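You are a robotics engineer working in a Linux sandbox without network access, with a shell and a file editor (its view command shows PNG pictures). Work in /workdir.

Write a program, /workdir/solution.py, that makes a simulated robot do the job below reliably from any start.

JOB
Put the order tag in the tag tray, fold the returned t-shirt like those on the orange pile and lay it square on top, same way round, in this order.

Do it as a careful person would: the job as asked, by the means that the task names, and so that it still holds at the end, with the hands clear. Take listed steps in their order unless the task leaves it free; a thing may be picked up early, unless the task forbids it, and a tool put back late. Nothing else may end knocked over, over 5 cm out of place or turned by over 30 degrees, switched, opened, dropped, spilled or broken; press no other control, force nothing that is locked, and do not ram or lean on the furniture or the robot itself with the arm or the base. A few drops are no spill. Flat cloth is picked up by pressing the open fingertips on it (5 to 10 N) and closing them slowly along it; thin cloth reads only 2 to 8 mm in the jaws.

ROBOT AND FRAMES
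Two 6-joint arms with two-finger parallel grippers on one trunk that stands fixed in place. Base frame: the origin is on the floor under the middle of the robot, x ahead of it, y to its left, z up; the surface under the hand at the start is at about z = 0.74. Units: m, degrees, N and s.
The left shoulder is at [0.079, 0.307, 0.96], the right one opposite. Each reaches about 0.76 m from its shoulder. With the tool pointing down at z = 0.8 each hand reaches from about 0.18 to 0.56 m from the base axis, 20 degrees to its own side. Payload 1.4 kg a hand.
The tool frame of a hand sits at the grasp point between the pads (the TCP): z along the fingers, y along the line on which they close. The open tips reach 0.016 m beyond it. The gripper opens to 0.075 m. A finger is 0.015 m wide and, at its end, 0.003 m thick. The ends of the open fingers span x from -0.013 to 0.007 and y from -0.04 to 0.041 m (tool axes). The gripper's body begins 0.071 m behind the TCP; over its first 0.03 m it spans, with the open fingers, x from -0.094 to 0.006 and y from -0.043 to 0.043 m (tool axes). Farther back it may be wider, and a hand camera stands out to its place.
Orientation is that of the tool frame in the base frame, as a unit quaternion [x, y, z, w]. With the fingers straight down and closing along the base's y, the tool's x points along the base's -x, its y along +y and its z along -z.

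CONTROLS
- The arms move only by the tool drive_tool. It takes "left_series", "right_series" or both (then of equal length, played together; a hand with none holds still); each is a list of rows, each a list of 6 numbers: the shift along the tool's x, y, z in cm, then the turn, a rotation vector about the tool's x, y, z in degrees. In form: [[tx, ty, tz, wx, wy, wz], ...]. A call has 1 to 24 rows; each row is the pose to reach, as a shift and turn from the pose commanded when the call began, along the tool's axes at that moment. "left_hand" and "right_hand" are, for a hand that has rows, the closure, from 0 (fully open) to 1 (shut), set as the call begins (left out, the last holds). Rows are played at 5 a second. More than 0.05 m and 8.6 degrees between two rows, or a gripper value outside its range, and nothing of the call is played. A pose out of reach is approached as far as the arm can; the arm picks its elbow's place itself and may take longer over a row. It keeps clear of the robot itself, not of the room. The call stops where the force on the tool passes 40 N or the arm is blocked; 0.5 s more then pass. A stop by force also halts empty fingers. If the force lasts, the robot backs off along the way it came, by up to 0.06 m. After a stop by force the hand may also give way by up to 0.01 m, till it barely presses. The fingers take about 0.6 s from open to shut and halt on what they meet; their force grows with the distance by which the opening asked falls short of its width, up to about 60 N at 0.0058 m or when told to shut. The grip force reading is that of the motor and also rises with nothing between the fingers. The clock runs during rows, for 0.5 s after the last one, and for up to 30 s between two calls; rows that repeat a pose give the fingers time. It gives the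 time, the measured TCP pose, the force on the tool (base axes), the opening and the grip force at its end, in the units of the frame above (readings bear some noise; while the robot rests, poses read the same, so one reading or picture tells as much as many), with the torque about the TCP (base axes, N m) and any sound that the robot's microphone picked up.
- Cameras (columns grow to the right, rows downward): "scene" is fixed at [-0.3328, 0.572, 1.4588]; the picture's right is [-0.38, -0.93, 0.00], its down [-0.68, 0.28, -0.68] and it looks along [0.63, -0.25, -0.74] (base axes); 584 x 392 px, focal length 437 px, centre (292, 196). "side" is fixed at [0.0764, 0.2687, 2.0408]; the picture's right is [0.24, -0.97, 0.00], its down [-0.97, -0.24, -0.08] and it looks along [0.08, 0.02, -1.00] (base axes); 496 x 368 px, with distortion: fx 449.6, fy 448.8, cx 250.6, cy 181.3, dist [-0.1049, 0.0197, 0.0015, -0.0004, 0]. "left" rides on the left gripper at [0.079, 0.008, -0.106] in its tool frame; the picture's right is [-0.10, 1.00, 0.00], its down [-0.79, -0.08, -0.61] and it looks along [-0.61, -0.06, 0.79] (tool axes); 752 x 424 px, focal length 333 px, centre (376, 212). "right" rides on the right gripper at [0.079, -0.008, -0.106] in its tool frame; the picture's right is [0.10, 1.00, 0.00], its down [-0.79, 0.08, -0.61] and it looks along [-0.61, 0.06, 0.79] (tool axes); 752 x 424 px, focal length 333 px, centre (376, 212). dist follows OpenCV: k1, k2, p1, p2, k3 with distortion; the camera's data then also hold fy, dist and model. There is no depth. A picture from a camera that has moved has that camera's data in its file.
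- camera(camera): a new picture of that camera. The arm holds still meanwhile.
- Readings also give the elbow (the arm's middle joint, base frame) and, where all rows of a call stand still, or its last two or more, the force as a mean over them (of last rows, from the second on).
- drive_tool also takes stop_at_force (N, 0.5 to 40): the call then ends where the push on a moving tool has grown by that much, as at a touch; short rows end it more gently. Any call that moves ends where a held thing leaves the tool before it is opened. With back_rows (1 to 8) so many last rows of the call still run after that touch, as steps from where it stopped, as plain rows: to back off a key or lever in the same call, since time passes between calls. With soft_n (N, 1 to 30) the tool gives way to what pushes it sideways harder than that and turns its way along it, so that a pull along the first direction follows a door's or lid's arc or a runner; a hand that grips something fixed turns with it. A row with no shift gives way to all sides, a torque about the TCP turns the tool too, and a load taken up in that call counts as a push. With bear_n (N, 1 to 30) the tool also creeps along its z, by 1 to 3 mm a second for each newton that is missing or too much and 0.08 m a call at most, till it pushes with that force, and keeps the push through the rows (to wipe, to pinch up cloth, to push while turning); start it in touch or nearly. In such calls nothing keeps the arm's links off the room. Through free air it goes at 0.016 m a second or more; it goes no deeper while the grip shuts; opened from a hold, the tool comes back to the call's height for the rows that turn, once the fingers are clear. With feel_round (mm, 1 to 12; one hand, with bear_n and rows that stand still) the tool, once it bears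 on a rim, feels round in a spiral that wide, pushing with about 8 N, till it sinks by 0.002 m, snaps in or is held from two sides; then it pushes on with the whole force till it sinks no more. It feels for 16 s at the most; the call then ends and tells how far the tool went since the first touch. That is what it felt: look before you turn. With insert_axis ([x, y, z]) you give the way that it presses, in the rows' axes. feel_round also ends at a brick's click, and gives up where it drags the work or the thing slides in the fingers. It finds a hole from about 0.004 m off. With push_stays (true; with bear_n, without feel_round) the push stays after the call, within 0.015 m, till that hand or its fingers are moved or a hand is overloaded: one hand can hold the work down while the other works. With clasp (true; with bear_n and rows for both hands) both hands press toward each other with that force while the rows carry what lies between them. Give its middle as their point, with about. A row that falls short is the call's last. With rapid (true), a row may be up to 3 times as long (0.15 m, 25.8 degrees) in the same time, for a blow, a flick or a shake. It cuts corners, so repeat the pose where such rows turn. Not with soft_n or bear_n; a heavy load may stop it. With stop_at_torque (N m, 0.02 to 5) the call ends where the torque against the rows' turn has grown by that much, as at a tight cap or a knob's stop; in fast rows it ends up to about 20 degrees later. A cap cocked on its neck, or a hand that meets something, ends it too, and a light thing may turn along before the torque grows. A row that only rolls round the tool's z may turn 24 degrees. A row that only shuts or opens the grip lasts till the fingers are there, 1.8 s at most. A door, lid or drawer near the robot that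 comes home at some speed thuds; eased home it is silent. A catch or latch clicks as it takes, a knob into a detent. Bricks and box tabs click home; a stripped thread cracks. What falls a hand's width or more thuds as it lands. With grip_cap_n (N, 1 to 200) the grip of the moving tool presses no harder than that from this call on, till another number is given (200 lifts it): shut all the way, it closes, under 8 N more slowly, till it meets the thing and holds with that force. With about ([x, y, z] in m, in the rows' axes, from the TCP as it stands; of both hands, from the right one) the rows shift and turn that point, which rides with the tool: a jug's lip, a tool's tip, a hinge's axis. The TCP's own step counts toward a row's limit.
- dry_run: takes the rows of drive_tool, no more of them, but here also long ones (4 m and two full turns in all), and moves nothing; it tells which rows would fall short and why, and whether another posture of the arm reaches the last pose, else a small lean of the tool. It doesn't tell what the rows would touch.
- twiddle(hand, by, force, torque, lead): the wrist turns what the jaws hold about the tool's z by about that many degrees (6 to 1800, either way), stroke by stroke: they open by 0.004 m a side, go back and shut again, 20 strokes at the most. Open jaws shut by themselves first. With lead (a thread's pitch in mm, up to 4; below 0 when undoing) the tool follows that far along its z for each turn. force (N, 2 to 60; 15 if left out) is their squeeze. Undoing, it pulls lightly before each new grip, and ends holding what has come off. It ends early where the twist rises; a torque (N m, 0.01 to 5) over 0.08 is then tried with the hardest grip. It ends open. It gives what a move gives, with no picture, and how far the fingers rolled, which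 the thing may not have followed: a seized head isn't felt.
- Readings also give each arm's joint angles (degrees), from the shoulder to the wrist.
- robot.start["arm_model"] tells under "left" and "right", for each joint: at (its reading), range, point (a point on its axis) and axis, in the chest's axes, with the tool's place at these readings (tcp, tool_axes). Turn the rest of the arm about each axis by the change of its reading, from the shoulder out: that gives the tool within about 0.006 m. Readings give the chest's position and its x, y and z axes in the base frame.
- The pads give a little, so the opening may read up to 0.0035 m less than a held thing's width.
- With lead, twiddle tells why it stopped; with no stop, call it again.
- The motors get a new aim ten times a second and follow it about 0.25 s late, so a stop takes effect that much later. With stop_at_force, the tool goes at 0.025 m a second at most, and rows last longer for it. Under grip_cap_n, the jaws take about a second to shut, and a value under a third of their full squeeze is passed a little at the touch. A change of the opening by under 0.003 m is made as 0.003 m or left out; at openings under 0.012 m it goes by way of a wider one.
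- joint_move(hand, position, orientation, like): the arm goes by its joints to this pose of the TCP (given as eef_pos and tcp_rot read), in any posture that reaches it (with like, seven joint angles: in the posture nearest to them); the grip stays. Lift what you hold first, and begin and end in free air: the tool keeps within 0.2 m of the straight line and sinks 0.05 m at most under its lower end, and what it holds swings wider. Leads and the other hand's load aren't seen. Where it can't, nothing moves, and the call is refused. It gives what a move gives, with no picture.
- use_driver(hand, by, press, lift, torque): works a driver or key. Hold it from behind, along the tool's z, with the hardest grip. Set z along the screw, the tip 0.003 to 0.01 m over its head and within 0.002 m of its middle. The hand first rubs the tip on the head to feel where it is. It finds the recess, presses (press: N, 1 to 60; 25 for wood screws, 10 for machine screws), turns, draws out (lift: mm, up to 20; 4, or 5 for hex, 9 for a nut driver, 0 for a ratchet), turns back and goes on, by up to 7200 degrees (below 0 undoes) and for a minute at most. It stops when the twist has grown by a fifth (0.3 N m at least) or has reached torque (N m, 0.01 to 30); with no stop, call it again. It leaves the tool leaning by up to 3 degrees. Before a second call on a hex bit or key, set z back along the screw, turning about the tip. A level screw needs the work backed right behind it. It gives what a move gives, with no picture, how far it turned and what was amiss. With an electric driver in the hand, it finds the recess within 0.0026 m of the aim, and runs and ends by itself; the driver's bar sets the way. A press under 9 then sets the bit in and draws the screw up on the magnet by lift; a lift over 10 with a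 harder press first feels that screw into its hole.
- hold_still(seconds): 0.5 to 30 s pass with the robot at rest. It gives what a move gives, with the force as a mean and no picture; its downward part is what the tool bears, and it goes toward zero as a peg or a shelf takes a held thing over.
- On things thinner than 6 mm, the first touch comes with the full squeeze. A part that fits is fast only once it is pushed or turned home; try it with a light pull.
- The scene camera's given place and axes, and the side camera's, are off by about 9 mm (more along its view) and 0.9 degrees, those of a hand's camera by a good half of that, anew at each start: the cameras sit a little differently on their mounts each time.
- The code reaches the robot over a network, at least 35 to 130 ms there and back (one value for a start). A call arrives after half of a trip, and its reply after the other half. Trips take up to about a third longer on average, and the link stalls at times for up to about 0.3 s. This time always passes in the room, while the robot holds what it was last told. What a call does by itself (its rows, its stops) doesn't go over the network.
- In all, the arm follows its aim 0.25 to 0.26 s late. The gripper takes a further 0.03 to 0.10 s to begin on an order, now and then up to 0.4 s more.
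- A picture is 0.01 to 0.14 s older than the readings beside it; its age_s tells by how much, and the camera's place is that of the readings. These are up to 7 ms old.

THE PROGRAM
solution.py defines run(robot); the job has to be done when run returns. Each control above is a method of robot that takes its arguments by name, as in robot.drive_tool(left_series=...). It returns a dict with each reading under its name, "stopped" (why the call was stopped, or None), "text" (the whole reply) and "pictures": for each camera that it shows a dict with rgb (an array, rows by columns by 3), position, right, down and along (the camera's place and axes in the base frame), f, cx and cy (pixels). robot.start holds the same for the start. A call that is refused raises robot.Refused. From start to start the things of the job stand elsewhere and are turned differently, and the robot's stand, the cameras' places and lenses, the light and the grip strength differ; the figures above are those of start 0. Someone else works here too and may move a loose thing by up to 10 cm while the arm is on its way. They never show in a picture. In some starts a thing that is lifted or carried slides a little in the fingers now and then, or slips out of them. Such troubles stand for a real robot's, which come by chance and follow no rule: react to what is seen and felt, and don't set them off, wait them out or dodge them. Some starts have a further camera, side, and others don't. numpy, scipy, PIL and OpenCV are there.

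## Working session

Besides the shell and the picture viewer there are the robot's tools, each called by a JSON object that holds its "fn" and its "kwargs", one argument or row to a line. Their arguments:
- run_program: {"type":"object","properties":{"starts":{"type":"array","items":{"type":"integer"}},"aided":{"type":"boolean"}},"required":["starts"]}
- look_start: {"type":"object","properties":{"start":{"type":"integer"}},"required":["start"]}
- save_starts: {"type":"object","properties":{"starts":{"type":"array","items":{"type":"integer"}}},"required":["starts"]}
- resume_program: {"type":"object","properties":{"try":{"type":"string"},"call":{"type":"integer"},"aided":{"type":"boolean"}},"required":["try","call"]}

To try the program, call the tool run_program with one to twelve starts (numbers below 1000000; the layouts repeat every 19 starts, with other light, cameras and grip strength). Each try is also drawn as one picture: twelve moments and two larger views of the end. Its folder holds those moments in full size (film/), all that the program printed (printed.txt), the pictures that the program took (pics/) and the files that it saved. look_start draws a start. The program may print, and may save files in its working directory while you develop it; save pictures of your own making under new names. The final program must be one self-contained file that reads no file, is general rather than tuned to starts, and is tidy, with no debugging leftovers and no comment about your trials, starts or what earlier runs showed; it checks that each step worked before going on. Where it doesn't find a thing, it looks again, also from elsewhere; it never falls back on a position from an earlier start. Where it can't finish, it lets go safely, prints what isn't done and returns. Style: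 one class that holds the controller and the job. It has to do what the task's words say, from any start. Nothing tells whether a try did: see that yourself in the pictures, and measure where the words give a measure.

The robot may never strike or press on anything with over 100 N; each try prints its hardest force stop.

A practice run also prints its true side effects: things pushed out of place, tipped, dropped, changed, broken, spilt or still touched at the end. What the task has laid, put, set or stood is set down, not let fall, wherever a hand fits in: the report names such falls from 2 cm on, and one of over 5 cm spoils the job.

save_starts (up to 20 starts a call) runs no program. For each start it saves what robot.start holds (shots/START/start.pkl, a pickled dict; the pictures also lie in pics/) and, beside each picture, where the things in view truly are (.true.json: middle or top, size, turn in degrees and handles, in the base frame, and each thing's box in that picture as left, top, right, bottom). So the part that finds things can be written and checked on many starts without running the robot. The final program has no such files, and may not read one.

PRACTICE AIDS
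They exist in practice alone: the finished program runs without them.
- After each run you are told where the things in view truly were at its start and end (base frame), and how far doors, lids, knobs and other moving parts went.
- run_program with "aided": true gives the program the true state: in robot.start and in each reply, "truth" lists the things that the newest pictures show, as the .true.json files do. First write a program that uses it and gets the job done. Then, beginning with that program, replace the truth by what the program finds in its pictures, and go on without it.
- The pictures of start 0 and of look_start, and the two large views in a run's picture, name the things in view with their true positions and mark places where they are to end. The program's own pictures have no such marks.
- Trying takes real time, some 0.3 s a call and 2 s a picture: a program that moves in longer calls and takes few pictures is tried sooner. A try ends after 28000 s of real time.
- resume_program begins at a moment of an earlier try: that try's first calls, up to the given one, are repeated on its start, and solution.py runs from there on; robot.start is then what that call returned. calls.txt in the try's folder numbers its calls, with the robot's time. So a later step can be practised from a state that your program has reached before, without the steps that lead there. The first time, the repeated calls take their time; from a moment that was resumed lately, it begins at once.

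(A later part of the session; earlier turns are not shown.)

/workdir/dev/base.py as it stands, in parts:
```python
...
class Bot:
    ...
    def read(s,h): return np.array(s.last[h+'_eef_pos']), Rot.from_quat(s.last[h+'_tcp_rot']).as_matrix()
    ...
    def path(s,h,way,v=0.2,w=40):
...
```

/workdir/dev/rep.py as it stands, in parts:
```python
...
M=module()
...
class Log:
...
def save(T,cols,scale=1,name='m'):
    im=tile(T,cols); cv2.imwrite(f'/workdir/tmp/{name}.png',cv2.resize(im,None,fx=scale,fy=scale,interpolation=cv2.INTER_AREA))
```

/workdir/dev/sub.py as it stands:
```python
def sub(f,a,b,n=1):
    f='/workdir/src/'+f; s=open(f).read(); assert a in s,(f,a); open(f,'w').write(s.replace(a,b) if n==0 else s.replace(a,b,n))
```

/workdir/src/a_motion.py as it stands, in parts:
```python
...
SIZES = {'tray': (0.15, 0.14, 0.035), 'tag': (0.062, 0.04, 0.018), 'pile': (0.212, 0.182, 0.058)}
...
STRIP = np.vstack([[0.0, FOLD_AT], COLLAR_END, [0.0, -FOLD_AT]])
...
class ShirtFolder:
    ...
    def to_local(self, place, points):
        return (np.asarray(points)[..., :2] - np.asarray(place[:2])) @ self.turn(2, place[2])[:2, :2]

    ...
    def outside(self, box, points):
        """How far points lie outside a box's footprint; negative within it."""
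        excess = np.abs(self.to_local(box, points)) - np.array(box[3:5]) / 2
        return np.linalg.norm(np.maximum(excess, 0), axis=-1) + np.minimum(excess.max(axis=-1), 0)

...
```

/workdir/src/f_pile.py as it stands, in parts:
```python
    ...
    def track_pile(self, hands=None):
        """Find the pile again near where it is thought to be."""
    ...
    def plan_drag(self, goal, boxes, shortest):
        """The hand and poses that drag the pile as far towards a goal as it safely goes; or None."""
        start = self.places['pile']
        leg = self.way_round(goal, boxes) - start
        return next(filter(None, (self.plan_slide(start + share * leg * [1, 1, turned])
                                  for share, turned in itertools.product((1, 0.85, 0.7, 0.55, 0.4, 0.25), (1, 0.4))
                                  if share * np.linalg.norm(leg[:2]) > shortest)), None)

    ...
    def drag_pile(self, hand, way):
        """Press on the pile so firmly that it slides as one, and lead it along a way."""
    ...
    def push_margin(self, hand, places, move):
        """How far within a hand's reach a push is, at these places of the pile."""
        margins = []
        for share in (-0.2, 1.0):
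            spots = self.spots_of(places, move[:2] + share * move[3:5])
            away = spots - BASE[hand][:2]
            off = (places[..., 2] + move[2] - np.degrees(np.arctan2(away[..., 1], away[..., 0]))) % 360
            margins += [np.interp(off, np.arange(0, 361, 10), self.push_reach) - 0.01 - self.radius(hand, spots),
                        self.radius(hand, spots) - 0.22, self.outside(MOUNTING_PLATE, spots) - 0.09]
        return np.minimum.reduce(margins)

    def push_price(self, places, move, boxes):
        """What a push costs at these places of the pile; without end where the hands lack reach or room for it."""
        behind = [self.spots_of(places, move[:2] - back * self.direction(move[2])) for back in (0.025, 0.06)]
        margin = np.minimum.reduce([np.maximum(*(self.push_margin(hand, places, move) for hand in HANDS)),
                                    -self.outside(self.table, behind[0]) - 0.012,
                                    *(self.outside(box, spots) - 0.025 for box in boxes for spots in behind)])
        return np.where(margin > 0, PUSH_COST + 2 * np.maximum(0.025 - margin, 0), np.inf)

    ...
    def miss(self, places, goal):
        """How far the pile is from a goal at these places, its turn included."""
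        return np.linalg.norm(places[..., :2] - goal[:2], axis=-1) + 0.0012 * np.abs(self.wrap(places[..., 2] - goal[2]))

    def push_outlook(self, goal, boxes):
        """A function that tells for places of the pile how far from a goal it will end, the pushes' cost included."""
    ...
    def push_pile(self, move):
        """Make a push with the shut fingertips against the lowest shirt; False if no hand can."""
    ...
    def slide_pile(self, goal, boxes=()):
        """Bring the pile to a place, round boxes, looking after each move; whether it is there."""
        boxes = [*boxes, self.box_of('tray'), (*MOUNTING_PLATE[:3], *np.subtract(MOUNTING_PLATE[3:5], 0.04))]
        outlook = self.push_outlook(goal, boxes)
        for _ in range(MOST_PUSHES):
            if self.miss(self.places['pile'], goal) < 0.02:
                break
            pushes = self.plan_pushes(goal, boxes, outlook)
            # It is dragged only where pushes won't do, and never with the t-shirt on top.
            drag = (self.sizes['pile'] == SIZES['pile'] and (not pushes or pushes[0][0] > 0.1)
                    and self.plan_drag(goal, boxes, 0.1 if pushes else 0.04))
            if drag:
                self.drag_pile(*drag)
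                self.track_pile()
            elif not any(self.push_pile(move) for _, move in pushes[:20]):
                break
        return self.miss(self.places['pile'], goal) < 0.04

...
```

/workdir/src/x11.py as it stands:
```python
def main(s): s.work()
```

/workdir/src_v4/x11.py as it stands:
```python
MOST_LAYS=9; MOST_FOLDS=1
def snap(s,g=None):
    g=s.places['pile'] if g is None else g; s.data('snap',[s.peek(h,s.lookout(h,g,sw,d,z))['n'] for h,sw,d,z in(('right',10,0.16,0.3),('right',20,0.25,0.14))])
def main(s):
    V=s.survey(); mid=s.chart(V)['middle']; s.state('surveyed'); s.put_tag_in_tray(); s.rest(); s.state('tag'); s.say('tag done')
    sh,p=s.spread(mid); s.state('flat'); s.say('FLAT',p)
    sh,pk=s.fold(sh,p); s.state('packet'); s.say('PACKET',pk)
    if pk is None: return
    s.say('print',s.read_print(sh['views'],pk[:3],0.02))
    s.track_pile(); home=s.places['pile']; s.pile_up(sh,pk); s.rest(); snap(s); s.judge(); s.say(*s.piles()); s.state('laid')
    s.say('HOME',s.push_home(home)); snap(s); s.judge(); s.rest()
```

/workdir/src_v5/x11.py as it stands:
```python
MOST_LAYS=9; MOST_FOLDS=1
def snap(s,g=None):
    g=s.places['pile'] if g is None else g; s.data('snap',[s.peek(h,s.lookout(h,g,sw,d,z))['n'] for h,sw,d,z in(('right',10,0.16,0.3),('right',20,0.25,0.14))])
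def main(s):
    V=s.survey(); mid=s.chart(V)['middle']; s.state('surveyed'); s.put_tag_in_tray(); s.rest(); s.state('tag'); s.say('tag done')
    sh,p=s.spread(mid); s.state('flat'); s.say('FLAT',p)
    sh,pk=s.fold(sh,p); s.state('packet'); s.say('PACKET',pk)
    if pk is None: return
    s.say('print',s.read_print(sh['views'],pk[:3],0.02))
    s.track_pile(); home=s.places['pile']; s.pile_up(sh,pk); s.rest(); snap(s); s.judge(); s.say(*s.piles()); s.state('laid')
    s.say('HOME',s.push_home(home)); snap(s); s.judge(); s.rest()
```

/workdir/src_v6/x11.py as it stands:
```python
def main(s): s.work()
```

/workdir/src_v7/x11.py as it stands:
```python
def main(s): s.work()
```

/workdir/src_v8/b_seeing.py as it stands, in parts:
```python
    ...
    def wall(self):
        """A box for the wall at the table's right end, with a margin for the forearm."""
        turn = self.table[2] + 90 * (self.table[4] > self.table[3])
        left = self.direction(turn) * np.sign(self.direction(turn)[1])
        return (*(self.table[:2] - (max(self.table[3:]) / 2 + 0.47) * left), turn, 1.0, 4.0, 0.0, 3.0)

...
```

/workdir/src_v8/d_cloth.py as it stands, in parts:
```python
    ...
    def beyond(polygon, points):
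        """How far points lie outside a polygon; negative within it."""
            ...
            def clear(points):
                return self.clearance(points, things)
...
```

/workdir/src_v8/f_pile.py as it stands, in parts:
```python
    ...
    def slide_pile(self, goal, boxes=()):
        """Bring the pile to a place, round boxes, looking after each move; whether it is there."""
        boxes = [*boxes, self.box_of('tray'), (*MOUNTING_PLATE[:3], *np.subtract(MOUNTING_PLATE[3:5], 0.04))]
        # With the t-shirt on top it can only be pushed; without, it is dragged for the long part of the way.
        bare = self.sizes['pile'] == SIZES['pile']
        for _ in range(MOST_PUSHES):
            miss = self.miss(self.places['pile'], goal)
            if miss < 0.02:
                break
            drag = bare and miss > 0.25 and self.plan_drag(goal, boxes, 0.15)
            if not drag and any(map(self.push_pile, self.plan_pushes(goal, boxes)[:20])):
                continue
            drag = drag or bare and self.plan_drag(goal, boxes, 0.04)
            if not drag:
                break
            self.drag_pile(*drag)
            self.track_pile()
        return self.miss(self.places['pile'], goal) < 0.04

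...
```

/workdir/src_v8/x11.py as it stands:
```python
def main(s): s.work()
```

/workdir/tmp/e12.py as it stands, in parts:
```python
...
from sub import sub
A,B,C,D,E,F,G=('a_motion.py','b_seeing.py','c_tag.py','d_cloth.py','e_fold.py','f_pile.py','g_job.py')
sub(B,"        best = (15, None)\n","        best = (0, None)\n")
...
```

```bash
cd /workdir/dev && python - <<'E'
from sub import sub
sub('f_pile.py',"for back in (0.025, 0.06)]\n        margin","for back in (0.025, 0.06, 0.09)]\n        margin")
sub('f_pile.py',"""-self.outside(self.table, behind[0]) - 0.012,
                                    *(self.outside(box, spots) - 0.025 for box in boxes for spots in behind)])""","""-self.outside(self.table, behind[0]) - 0.012, self.outside(self.wall(), behind[2]) - 0.085,
                                    *(self.outside(box, spots) - 0.025 for box in boxes for spots in behind[:2])])""")
sub('f_pile.py',"self.push_reach) - 0.01 - self","self.push_reach) - 0.015 - self")
sub('f_pile.py',"""        outlook = self.push_outlook(goal, boxes)
""","""        outlook, prospects = self.push_outlook(goal, boxes), []
""")
sub('f_pile.py',"""            # It is dragged only where pushes won't do, and never with the t-shirt on top.
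            drag = (self.sizes['pile'] == SIZES['pile'] and (not pushes or pushes[0][0] > 0.1)
                    and self.plan_drag(goal, boxes, 0.1 if pushes else 0.04))
            if drag:
                self.drag_pile(*drag)
                self.track_pile()
""","""            prospects.append(pushes[0][0] if pushes else np.inf)
            # It is dragged only where pushes get nowhere, and never with the t-shirt on top.
            stuck = prospects[-1] > 0.085 or min(prospects[-4:]) > min(prospects[:-4], default=np.inf) - 0.004
            drag = stuck and self.sizes['pile'] == SIZES['pile'] and self.plan_drag(goal, boxes, 0.06)
            if drag:
                self.drag_pile(*drag)
                self.track_pile()
                prospects.clear()
""")
E
cd /workdir; ./mk.sh src/x11.py; cd dev; export OMP_NUM_THREADS=1 && (timeout 550 python ../tmp/t50.py m 0 1 2 3 4 5 6 7 8 9 > ../tmp/o1.txt 2>&1 & timeout 550 python ../tmp/t50.py m1 10 11 12 13 14 15 16 17 18 > ../tmp/o2.txt 2>&1; wait); cat ../tmp/o1.txt ../tmp/o2.txt; python -c "
import cv2,numpy as np
a,b=cv2.imread('../tmp/m.png'),cv2.imread('../tmp/m1.png'); m=np.vstack([a,b]); print(m.shape); cv2.imwrite('../tmp/m.png',m)"
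```

```text
0 [0.081 7s] r8 l4 l8 r8 r8 r2 r8 l8 l8 l4 l8 l4 l4 l4 l8 l8 l4 park True | [0.109 4s] Dl41/10 front True 0.012 carry [28, 29] | [0.037 8s] l8 l8 l8 l8 l8 l8 l8 l8 home True 0.015 26
1 [0.050 4s] r8 r8 r8 r8 r8 r8 l8 r8 front True 0.011 carry [29, 28] | [0.043 4s] l8 r8 r2 r8 r8 r8 r8 r8 r8 r8 r8 home True 0.017 14
2 [0.079 5s] r8 r8 r8 r8 r8 r8 Dr26/0 r8 r8 r8 l4 front True 0.012 carry [19, 16] | [0.031 8s] l8 l8 l4 l8 r2 r8 r4 r8 home True 0.017 18
3 [0.685 7s] Dr34/20 r8 r8 r8 r4 r4 l8 r2 r2 Dr13/0 front True 0.007 carry [20, 17] | [0.063 8s] l8 l8 l8 l8 r8 r8 r8 r8 r8 r2 home True 0.003 23
4 [0.492 6s] Dr37/18 r8 r4 r4 r4 front True 0.005 carry [26, 4] | [0.039 10s] l8 l8 l8 r8 r8 x r8 r8 r8 home True 0.017 21
5 [0.073 6s] r4 r8 r8 r8 r8 r8 r8 r8 r8 r8 r8 r8 r2 r8 r8 front True 0.020 carry [21, 12] | [0.042 8s] l8 l8 l8 l8 r8 r8 r8 r4 r8 home True 0.016 21
6 [0.055 6s] r8 r8 r8 r8 r8 r4 r8 l4 r8 r2 front True 0.006 carry [28, 20] | [0.039 7s] r8 r8 r8 r8 r8 r8 r8 r2 home True 0.005 17
7 [0.265 7s] l4 r8 Dl10/22 Dl15/22 Dl36/22 park True | [0.181 6s] Dl44/12 front True 0.015 carry [20, 25] | [0.035 8s] l8 l8 l8 l8 l8 l8 l2 l4 home True 0.017 43
8 [0.056 4s] r8 r8 r8 r8 r8 r4 r2 l2 r4 l2 r8 front True 0.019 carry [20, 28] | [0.057 7s] l8 l8 l8 l8 r8 r8 l8 home True 0.014 19
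9 [0.080 5s] r2 r2 r2 r4 r4 r8 r8 r5 r8 r4 r8 r4 r8 r4 l2 r8 r8 l4 r2 r4 front True 0.013 carry [13, 28] | [0.044 8s] l8 l8 l8 l8 r8 r8 r4 r2 home True 0.013 20
10 [0.210 5s] Dr25/8 r8 l8 l8 l4 Dr32/0 front True 0.007 carry [4, 28] | [0.036 7s] l8 l8 l8 l8 r8 r8 r2 home True 0.012 19
11 [0.680 6s] Dr47/18 r4 r8 r8 front True 0.016 carry [19, 20] | [0.045 9s] l8 l8 l8 l8 r8 r8 r8 r8 r8 r2 home True 0.011 19
12 [0.093 7s] Dr38/16 r8 r4 r2 r4 front True 0.014 carry [28, 5] | [0.040 8s] l8 l8 l8 l8 r8 r8 r8 r4 r2 home True 0.014 21
13 [0.597 6s] Dr37/22 l8 r8 r8 r8 r5 front True 0.019 carry [28, 5] | [0.040 9s] l8 l8 l8 l8 r8 r8 r8 r8 r5 home True 0.017 23
14 [0.049 4s] r4 r4 r8 r8 r8 r8 l8 r8 r8 Dr10/0 front True 0.017 carry [4, 25] | [0.041 6s] l8 l8 l8 l8 r8 r8 home True 0.010 17
15 [0.581 6s] Dr47/4 r8 r8 front True 0.008 carry [19, 21] | [0.043 7s] l8 l8 l8 l8 r8 r8 r4 r8 r4 r2 home True 0.005 19
16 [0.536 5s] Dr34/10 r8 r2 r2 r8 front True 0.007 carry [25, 4] | [0.034 7s] l8 l8 l8 r8 r8 r8 r8 home True 0.017 18
17 [0.076 4s] r4 r4 r5 r8 r8 r8 r8 r4 r8 r4 r8 r8 r8 r8 front True 0.009 carry [4, 26] | [0.033 7s] l8 l8 l8 l8 r8 x x x x x x r2 x l8 r2 home True 0.003 17
18 [0.635 5s] Dr31/22 r8 r4 r4 r8 l2 r2 r2 r2 front True 0.018 carry [20, 20] | [0.043 9s] l8 l8 l8 r8 r8 r8 r5 r8 r2 home True 0.018 22
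(1386, 2132, 3)
```

View /workdir/tmp/m.png

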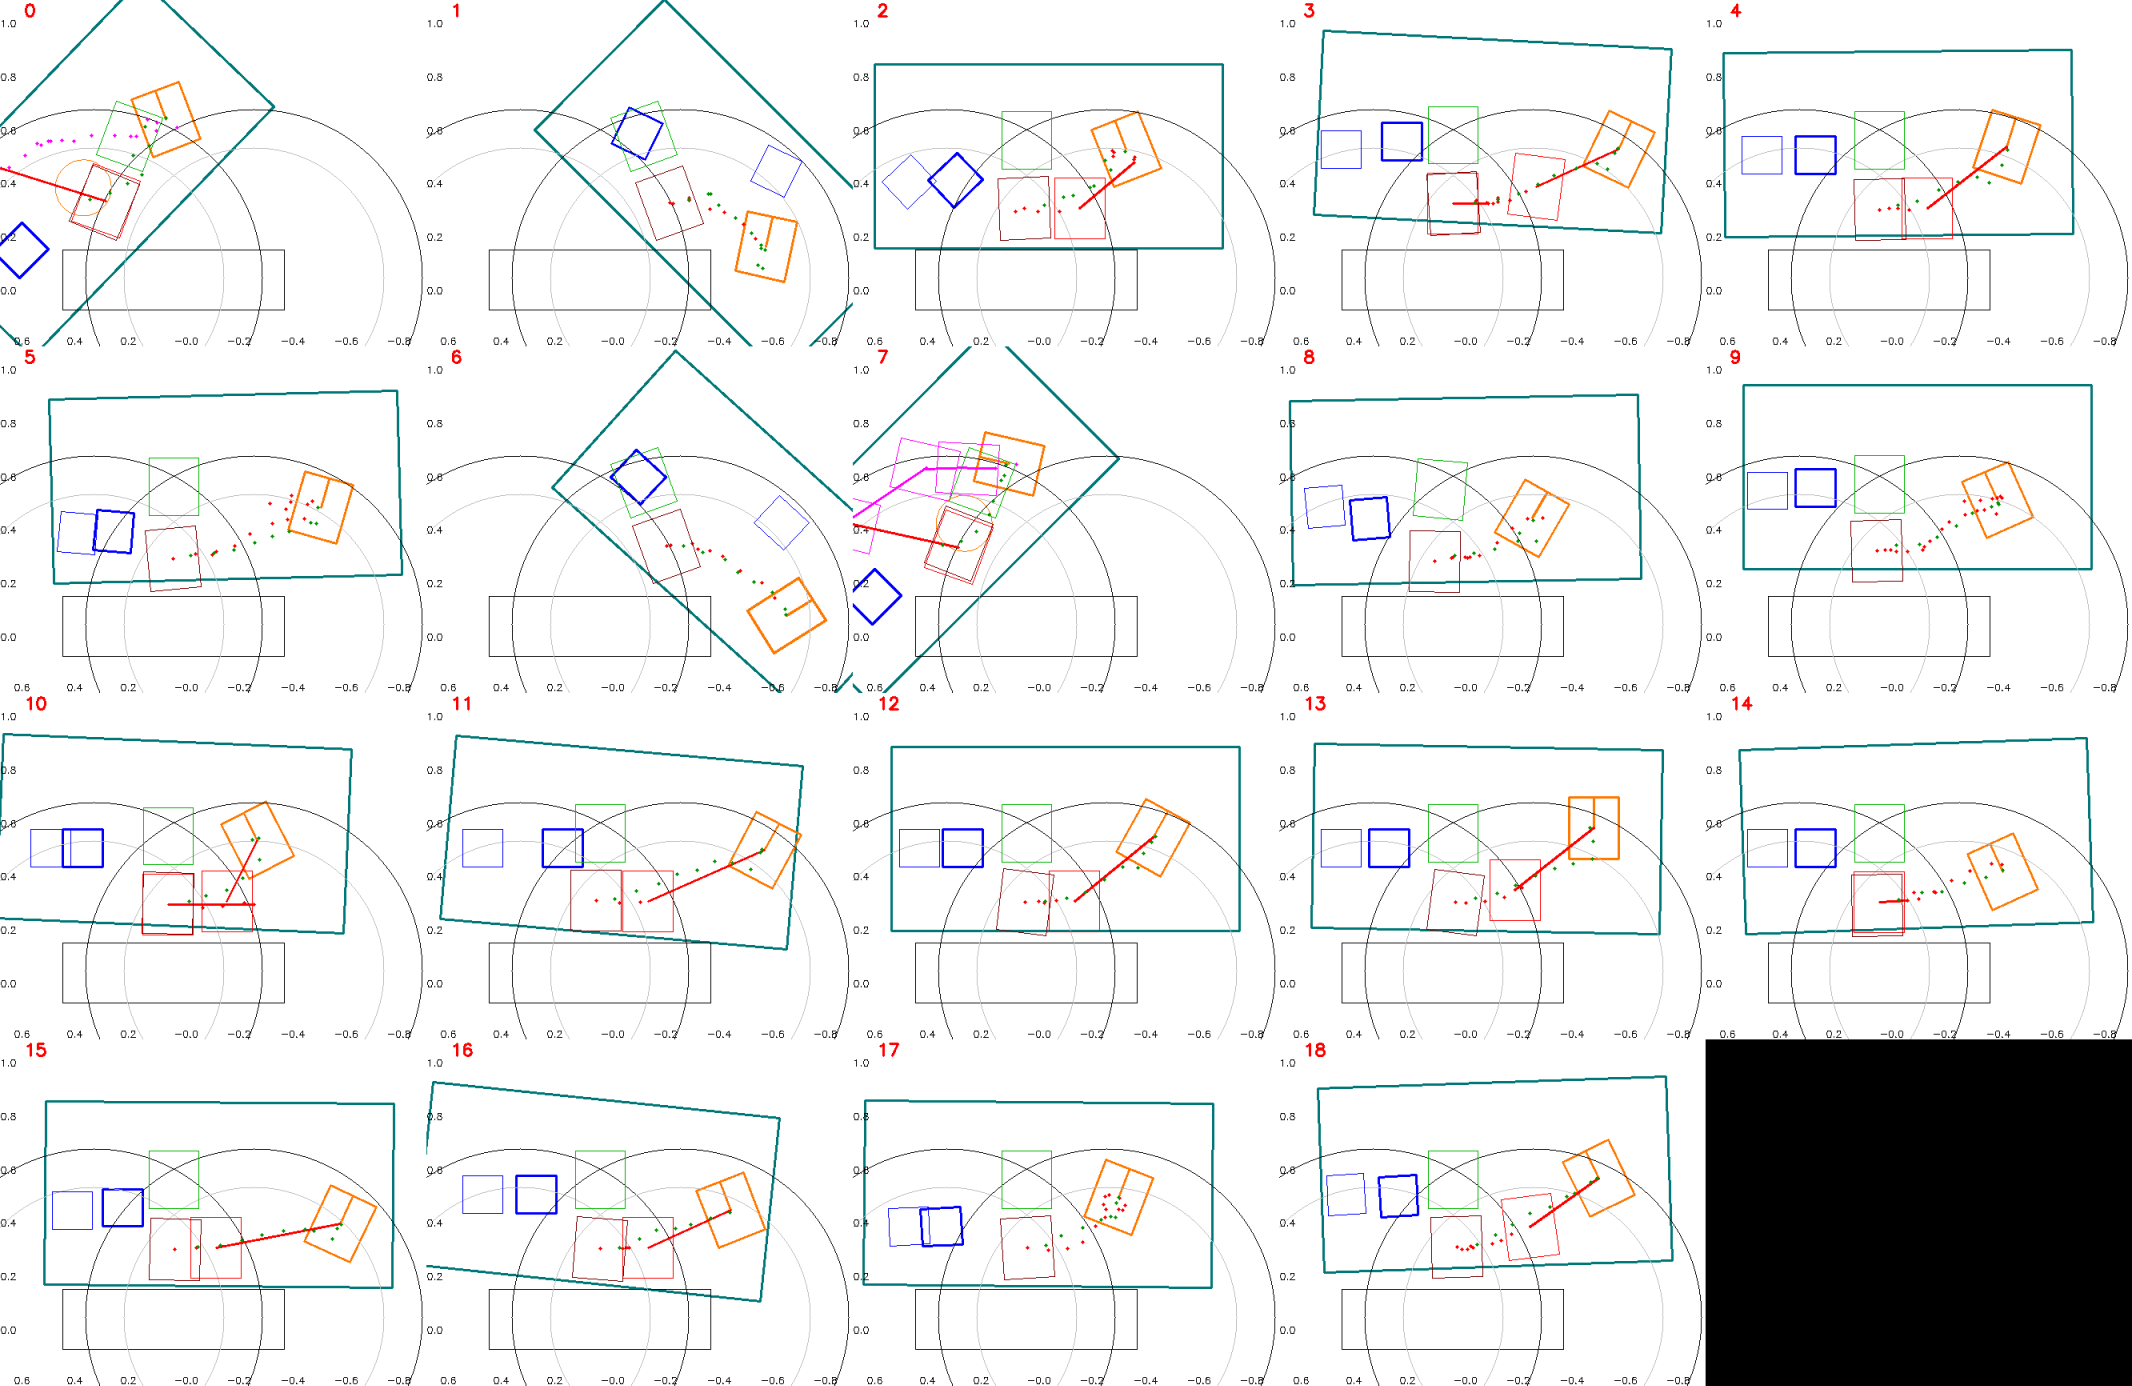

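```bash
cd /workdir/dev && python - <<'E'
from sub import sub
sub('f_pile.py',"""            if self.miss(self.places['pile'], goal) < 0.02:
                break
""","""            miss = self.miss(self.places['pile'], goal)
            if miss < 0.02:
                break
""")
sub('f_pile.py',"prospects[-1] > 0.085 or","prospects[-1] > 0.072 or")
sub('f_pile.py',"drag = stuck and self.sizes","drag = stuck and miss > 0.045 and self.sizes")
sub('f_pile.py',"""            elif not any(self.push_pile(move) for _, move in pushes[:20]):""","""            elif stuck and miss < 0.03 or not any(self.push_pile(move) for _, move in pushes[:20]):""")
E
cat folds.py creases.py; grep -l FLAT ../runs/03[2-6]*/trace.txt
```

```text
"""folds.py RUN starts [res]: the looks from FLAT on, one row per fold"""
from seq import *
R=[]; res=float(sys.argv[3]) if len(sys.argv)>3 else 0.0018; cols=int(sys.argv[4]) if len(sys.argv)>4 else 6
for s in sys.argv[2].split(','):
    d=f'/workdir/runs/{sys.argv[1]}_start{s}'; L=Log(d,-1); N=[n for n,t,x in L.data if t=='shirt']; P=panels(d,res=res,size=0.54)
    for n in [n for n,t,x in L.states if t=='flat']:
        i=max(k for k,m in enumerate(N) if m<=n); stop=min([m for m,t,x in L.states if m>n and t in('flat','slid','laid','end')]+[1e9])
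        r=[P[k]() for k in range(i,len(N)) if N[k]<=stop][:cols]; R+=r+[0*r[0]]*(cols-len(r))
save(R,cols)
"""creases.py RUN...: edges of the strip in the frame of the flat t-shirt, in mm, at stations from the hem"""
from rep import *
import re
for d in sorted(sum([glob.glob(f'/workdir/runs/{r}_start*') for r in sys.argv[1:]],[])):
    t=open(d+'/trace.txt').read()
    if 'FLAT' not in t: continue
    L=Log(d,-1); b=L.b
    for m in re.finditer(r'\[(\d+)\] \S+ FLAT \[(.*)\]',t):
        p=np.array(m[2].split(),float); S=[(n,x) for n,tag,x in L.data if tag=='shirt' and n>=int(m[1])][:6]; print(d[-11:],p)
        for n,x in S:
            l=b.to_local(p,x['outline']); tr=x['truth']
            if np.ptp(l[:,0])<.33: break
            E=[l[np.abs(l[:,0]-a)<.008,1] for a in (.04,.12,.2,.28,.35)]; f=lambda g:[int(1000*g(e)) if len(e) else 0 for e in E]
            print('   ',n,'R',f(np.max),'L',f(lambda e:-e.min()),'x',np.round(1000*np.array([l[:,0].min(),l[:,0].max()])), 'collar y',round(1000*l[l[:,0]>l[:,0].max()-.025,1].mean()))
../runs/032_start10/trace.txt
../runs/032_start11/trace.txt
../runs/032_start12/trace.txt
../runs/032_start13/trace.txt
../runs/032_start14/trace.txt
../runs/032_start17/trace.txt
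../runs/032_start2/trace.txt
../runs/032_start3/trace.txt
../runs/032_start4/trace.txt
../runs/032_start5/trace.txt
../runs/032_start8/trace.txt
../runs/032_start9/trace.txt
../runs/034_start21/trace.txt
../runs/034_start22/trace.txt
../runs/034_start23/trace.txt
../runs/034_start24/trace.txt
../runs/034_start27/trace.txt
../runs/034_start28/trace.txt
../runs/034_start29/trace.txt
../runs/034_start30/trace.txt
../runs/034_start31/trace.txt
../runs/034_start32/trace.txt
../runs/034_start34/trace.txt
../runs/034_start37/trace.txt
../runs/036_start38/trace.txt
../runs/036_start39/trace.txt
../runs/036_start41/trace.txt
../runs/036_start42/trace.txt
../runs/036_start44/trace.txt
../runs/036_start45/trace.txt
../runs/036_start46/trace.txt
../runs/036_start48/trace.txt
../runs/036_start49/trace.txt
../runs/036_start51/trace.txt
../runs/036_start53/trace.txt
../runs/036_start56/trace.txt
```

```bash
cd /workdir && ./mk.sh src/x11.py; cd dev; cat > ../tmp/t53.py <<'E'
import sys; sys.path.insert(0,'/workdir/dev')
from rep import *
import re
T=[]; D=[]
for d in sorted(sum([glob.glob(f'/workdir/runs/{r}_start*') for r in sys.argv[1:]],[])):
    t=open(d+'/trace.txt').read()
    if 'FLAT [' not in t: continue
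    L=Log(d,-1); b=L.b
    for m in re.finditer(r'\[(\d+)\] \S+ FLAT \[(.*)\]',t):
        p=np.array(m[2].split(),float); S=[(n,x) for n,tag,x in L.data if tag=='shirt' and n>=int(m[1])][:6]
        im=np.full((270,290,3),255,'u1'); px=lambda l:np.round(np.c_[145-l[:,1]*550,255-l[:,0]*550]).astype(np.int32)
        cv2.polylines(im,[px(M.SHIRT)],True,(200,200,200),1)
        l=b.to_local(p,S[0][1]['outline']); cv2.polylines(im,[px(l)],True,(0,0,255),1)
        nxt=re.search(r'\[(\d+)\] \S+ STRIP',t[m.end():]); 
        for n,x in S:
            if nxt and n==int(nxt[1]): cv2.polylines(im,[px(b.to_local(p,x['outline']))],True,(255,0,0),1)
        body=(l[:,0]<.2)|(np.abs(l[:,1])<.1); e=np.abs(b.beyond(M.SHIRT,l[body])); hem=np.abs(b.beyond(M.SHIRT,l[l[:,0]<.2]))
        cs=[np.linalg.norm(l[(l*[1,s]@(-1,1)).argmax()]*[1,s]-(0,.155)) for s in(1,-1)]
        for i,x in enumerate([d[-11:].replace('start','').strip('/'),'p90 %d'%(1000*np.percentile(e,90)),'hem %d %d'%(1000*np.percentile(hem,90),1000*hem.max()),'c %d %d'%(1000*cs[0],1000*cs[1]),'A %.3f'%cv2.contourArea(l.astype('f4'))]): cv2.putText(im,x,(105,110+16*i),0,.42,(0,0,0),1)
        T.append(im)
save(T,7)
E
OMP_NUM_THREADS=1 python ../tmp/t53.py 032 034 036
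```

```text
(no output)
```

View /workdir/tmp/m.png

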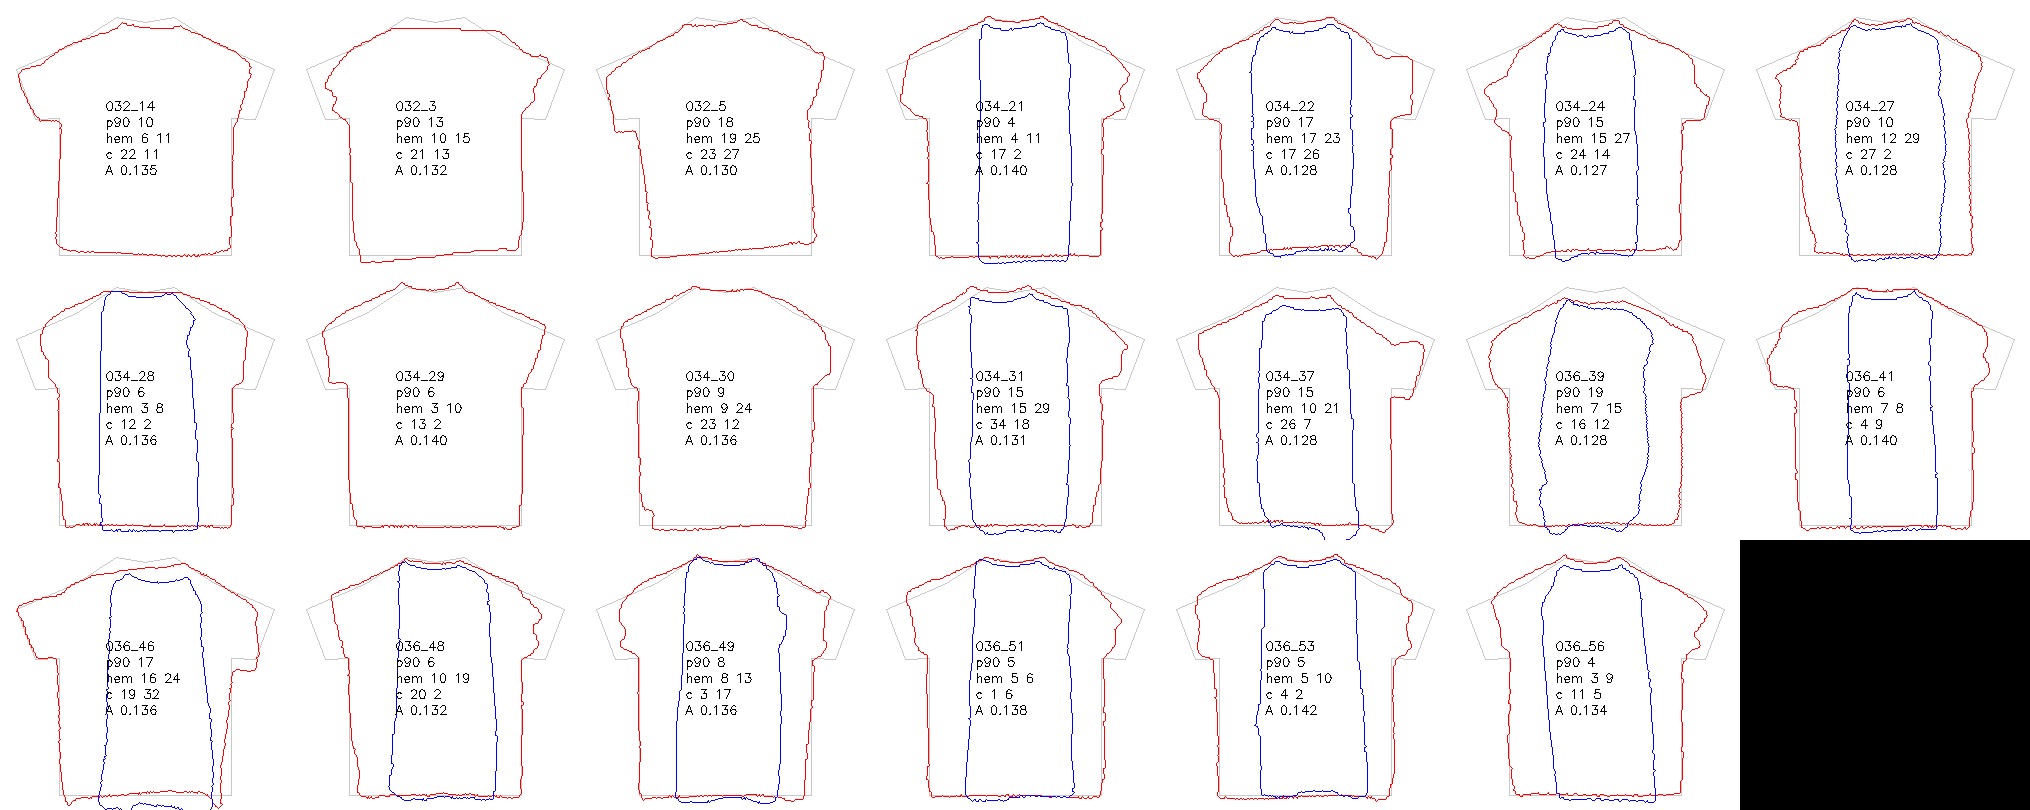

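```bash
cd /workdir && for d in runs/036_start{39,41,46,48,49,51,53,56}; do echo == $d; awk '/FLAT/{p=1} /pile guess|FAILED/{if(p==1)p=2} p==1' $d/trace.txt | cut -c1-150 | grep -v "shirt area" | sed 's/t=[0-9/]* //' | head -24; done
```

```text
== runs/036_start39
[395] FLAT [ 6.94000e-01 -1.37000e-01  2.00974e+02]
[401] pinch right [ 0.684 -0.286] shift [3. 6.] miss [-5.  0.  9.] tilt 36 w 0.002
[425] pinch right [ 0.487 -0.392] shift [-4.  3.] miss [-2.  1.  6.] tilt 4 w 0.004
[451] pinch left [ 0.595 -0.015] shift [ 4. -0.] miss [-2.  1.  8.] tilt 36 w 0.001
[451] pinch right [ 0.368 -0.065] shift [4. 8.] miss [-4. -5.  9.] tilt 20 w 0.002
[469] STRIP
[481] PACKET False [ 0.506 -0.205 17.549  0.385  0.185] out 0.019 sun None
[493] PACKET False [ 0.506 -0.206 17.925  0.384  0.184] out 0.019 sun None
[505] PACKET False [ 0.506 -0.205 18.021  0.383  0.184] out 0.018 sun None
    r=super().spread(*a); s.state('flat'); s.say('FLAT',r[1]); return r
  File "solution.py", line 1389, in spread
    final = self.shake_out(shirt, place, tried)
  File "solution.py", line 1365, in shake_out
    grasp = self.plan_grasp(shirt, place, tried)
  File "solution.py", line 2001, in plan_grasp
    if s.lays>=BUDGET: raise Budget()
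                       ^^^^^^^^^^^^^^
<run_path>.Budget

[627] Traceback (most recent call last):
  File "solution.py", line 2033, in run
    try: main(s)
         ~~~~^^^
  File "solution.py", line 2039, in main
== runs/036_start41
[328] FLAT [ 7.01000e-01 -3.00000e-03  1.79197e+02]
[337] pinch left [ 0.394 -0.192] shift [ 0. -9.] miss [2. 1. 4.] tilt 36 w 0.004
[337] pinch right [ 0.643 -0.157] shift [-3. -1.] miss [ 0.  3. -2.] tilt 36 w 0.002
[365] EMPTY ['left']
[372] pinch left [0.658 0.147] shift [-7.  7.] miss [-0. -6. -2.] tilt 36 w 0.002
[372] pinch right [0.41  0.167] shift [-2. 11.] miss [5. 1. 3.] tilt 36 w 0.004
[391] STRIP
    r=super().spread(*a); s.state('flat'); s.say('FLAT',r[1]); return r
  File "solution.py", line 1389, in spread
    final = self.shake_out(shirt, place, tried)
  File "solution.py", line 1365, in shake_out
    grasp = self.plan_grasp(shirt, place, tried)
  File "solution.py", line 2001, in plan_grasp
    if s.lays>=BUDGET: raise Budget()
                       ^^^^^^^^^^^^^^
<run_path>.Budget

[534] Traceback (most recent call last):
  File "solution.py", line 2033, in run
    try: main(s)
         ~~~~^^^
  File "solution.py", line 2039, in main
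    def main(s): s.work()
                 ~~~~~~^^
== runs/036_start46
[217] FLAT [6.36000e-01 4.80000e-02 1.73548e+02]
[226] pinch left [ 0.281 -0.125] shift [ 0. -4.] miss [-0.  2.  4.] tilt 28 w 0.002
[226] pinch right [ 0.584 -0.092] shift [-10.   0.] miss [-6.  3. -1.] tilt 36 w 0.002
[252] pinch left [0.63  0.176] shift [-9.  3.] miss [ 8. -2. -3.] tilt 36 w 0.003
[277] pinch left [0.637 0.178] shift [-5.  1.] miss [ 4. -0. -3.] tilt 36 w 0.003
[300] pinch left [0.401 0.269] shift [0. 1.] miss [-2. -2. -0.] tilt 4 w 0.002
[326] pinch left [0.641 0.167] shift [-10.   2.] miss [ 8. -3. -3.] tilt 36 w 0.003
[343] STRIP
[351] pinch left [0.264 0.17 ] shift [ 1. -2.] miss [8. 5. 5.] tilt 28 w 0.002
[351] pinch right [0.254 0.044] shift [1. 0.] miss [5. 3. 2.] tilt 12 w 0.002
[368] PACKET False [ 0.595  0.083 -2.834  0.204  0.206] out 0.029 sun None
    r=super().spread(*a); s.state('flat'); s.say('FLAT',r[1]); return r
  File "solution.py", line 1389, in spread
    final = self.shake_out(shirt, place, tried)
  File "solution.py", line 1365, in shake_out
    grasp = self.plan_grasp(shirt, place, tried)
  File "solution.py", line 2001, in plan_grasp
    if s.lays>=BUDGET: raise Budget()
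                       ^^^^^^^^^^^^^^
<run_path>.Budget

[621] Traceback (most recent call last):
  File "solution.py", line 2033, in run
    try: main(s)
== runs/036_start48
[347] FLAT [ 6.81000e-01 -6.00000e-03  1.81923e+02]
[358] pinch left [ 0.36  -0.181] shift [  2. -10.] miss [1. 1. 4.] tilt 36 w 0.003
[358] pinch right [ 0.627 -0.139] shift [-19.  -6.] miss [10.  4. -9.] tilt 36 w 0.003
[385] pinch left [0.638 0.137] shift [-2.  3.] miss [-1. -0. -1.] tilt 36 w 0.002
[385] pinch right [0.358 0.148] shift [-1. 12.] miss [ 1.  1. -1.] tilt 36 w 0.004
[403] STRIP
[412] EMPTY ['right']
[419] EMPTY ['right']
[426] EMPTY ['right']
[428] pinch left [0.28  0.059] shift [-1. -2.] miss [-0.  6.  4.] tilt 36 w 0.002
[428] pinch right [ 0.272 -0.078] shift [ 1. -9.] miss [ 9. -9. 27.] tilt 36 w 0.059
[443] PACKET False [0.492 0.007 1.434 0.377 0.18 ] out 0.043 sun None
[452] EMPTY ['left', 'right']
[459] EMPTY ['left', 'right']
[466] EMPTY ['left']
[468] pinch left [0.28  0.065] shift [-2.  1.] miss [ 8.  9. 28.] tilt 36 w 0.06
[468] pinch right [ 0.272 -0.07 ] shift [  2. -10.] miss [ 7.  1. -1.] tilt 36 w 0.002
[483] PACKET False [0.489 0.004 1.557 0.37  0.179] out 0.05 sun None
[492] EMPTY ['left', 'right']
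[499] EMPTY ['left']
[505] pinch left [0.275 0.063] shift [-0.  7.] miss [9. 4. 1.] tilt 36 w 0.002
[505] pinch right [ 0.263 -0.063] shift [  7. -10.] miss [11.  1.  0.] tilt 36 w 0.002
[522] PACKET True [0.596 0.003 0.325 0.197 0.189] out 0.009 sun None
== runs/036_start49
[352] FLAT [6.78000e-01 1.10000e-02 1.79388e+02]
[361] pinch left [ 0.348 -0.158] shift [  5. -13.] miss [-0.  2.  6.] tilt 36 w 0.003
[361] pinch right [ 0.648 -0.139] shift [-3.  1.] miss [6. 3. 2.] tilt 36 w 0.002
[388] pinch left [0.658 0.146] shift [-3.  5.] miss [ 0. -2.  2.] tilt 36 w 0.003
[388] pinch right [0.385 0.173] shift [-5. 12.] miss [ 0. -4.  4.] tilt 36 w 0.002
[407] STRIP
[415] pinch left [0.27  0.094] shift [ 2. -2.] miss [3. 5. 4.] tilt 28 w 0.002
[415] pinch right [ 0.26 -0.04] shift [-2. -4.] miss [4. 0. 4.] tilt 20 w 0.002
[432] PACKET True [0.602 0.027 0.46  0.216 0.2  ] out 0.018 sun [-0.039 -0.017  2.47 ]
== runs/036_start51
[213] FLAT [6.74000e-01 3.00000e-03 1.78348e+02]
[221] pinch left [ 0.325 -0.161] shift [  7. -19.] miss [1. 2. 6.] tilt 36 w 0.004
[221] pinch right [ 0.631 -0.147] shift [-3.  0.] miss [-5.  1.  2.] tilt 36 w 0.002
[249] pinch left [0.652 0.151] shift [-3.  6.] miss [ 5. -5.  0.] tilt 36 w 0.002
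[249] pinch right [0.364 0.18 ] shift [-1.  5.] miss [ 2. -4.  5.] tilt 36 w 0.002
[268] STRIP
[276] EMPTY ['left']
[282] pinch left [0.275 0.1  ] shift [1. 0.] miss [4. 3. 3.] tilt 36 w 0.004
[282] pinch right [ 0.26  -0.045] shift [ 1. -2.] miss [ 7. -4.  4.] tilt 28 w 0.003
[299] PACKET True [ 0.597  0.012 -2.812  0.206  0.186] out 0.01 sun [-0.021 -0.025 -6.442]
    r=super().spread(*a); s.state('flat'); s.say('FLAT',r[1]); return r
  File "solution.py", line 1389, in spread
    final = self.shake_out(shirt, place, tried)
  File "solution.py", line 1365, in shake_out
    grasp = self.plan_grasp(shirt, place, tried)
  File "solution.py", line 2001, in plan_grasp
    if s.lays>=BUDGET: raise Budget()
                       ^^^^^^^^^^^^^^
<run_path>.Budget

[654] Traceback (most recent call last):
  File "solution.py", line 2033, in run
    try: main(s)
         ~~~~^^^
== runs/036_start53
[251] FLAT [6.7500e-01 5.0000e-03 1.8007e+02]
[261] pinch left [ 0.362 -0.17 ] shift [ -0. -17.] miss [3. 3. 9.] tilt 36 w 0.004
[261] pinch right [ 0.65  -0.146] shift [-7. -3.] miss [ 5.  3. -1.] tilt 36 w 0.002
[287] pinch left [0.639 0.151] shift [ 7. -1.] miss [-2. -1.  8.] tilt 36 w 0.002
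[287] pinch right [0.348 0.174] shift [4. 8.] miss [-0. -3.  8.] tilt 36 w 0.004
[305] STRIP
[313] EMPTY ['left']
[319] pinch left [0.259 0.076] shift [ 1. -6.] miss [6. 2. 7.] tilt 20 w 0.002
[319] pinch right [ 0.265 -0.061] shift [ 7. -2.] miss [ 8. -4.  5.] tilt 36 w 0.001
[336] PACKET True [0.583 0.018 2.088 0.206 0.196] out 0.008 sun None
== runs/036_start56
[261] FLAT [ 7.09000e-01 -4.00000e-03  1.82095e+02]
[271] pinch left [ 0.388 -0.176] shift [  3. -17.] miss [ 1. -0.  1.] tilt 36 w 0.002
[271] pinch right [ 0.652 -0.154] shift [-2. -1.] miss [ 6.  3. -4.] tilt 36 w 0.003
[298] EMPTY ['left']
[305] pinch left [0.648 0.147] shift [3. 4.] miss [-2. -7. -5.] tilt 36 w 0.001
[305] pinch right [0.376 0.164] shift [0. 9.] miss [ 2. -1.  1.] tilt 36 w 0.002
[322] STRIP
[330] EMPTY ['left']
[337] pinch left [0.305 0.047] shift [ 0. -0.] miss [7. 1. 1.] tilt 36 w 0.002
[337] pinch right [ 0.313 -0.091] shift [-3. -0.] miss [4. 0. 1.] tilt 20 w 0.002
[354] PACKET True [0.623 0.005 3.909 0.195 0.188] out 0.018 sun [-0.032 -0.017 -6.14 ]
```

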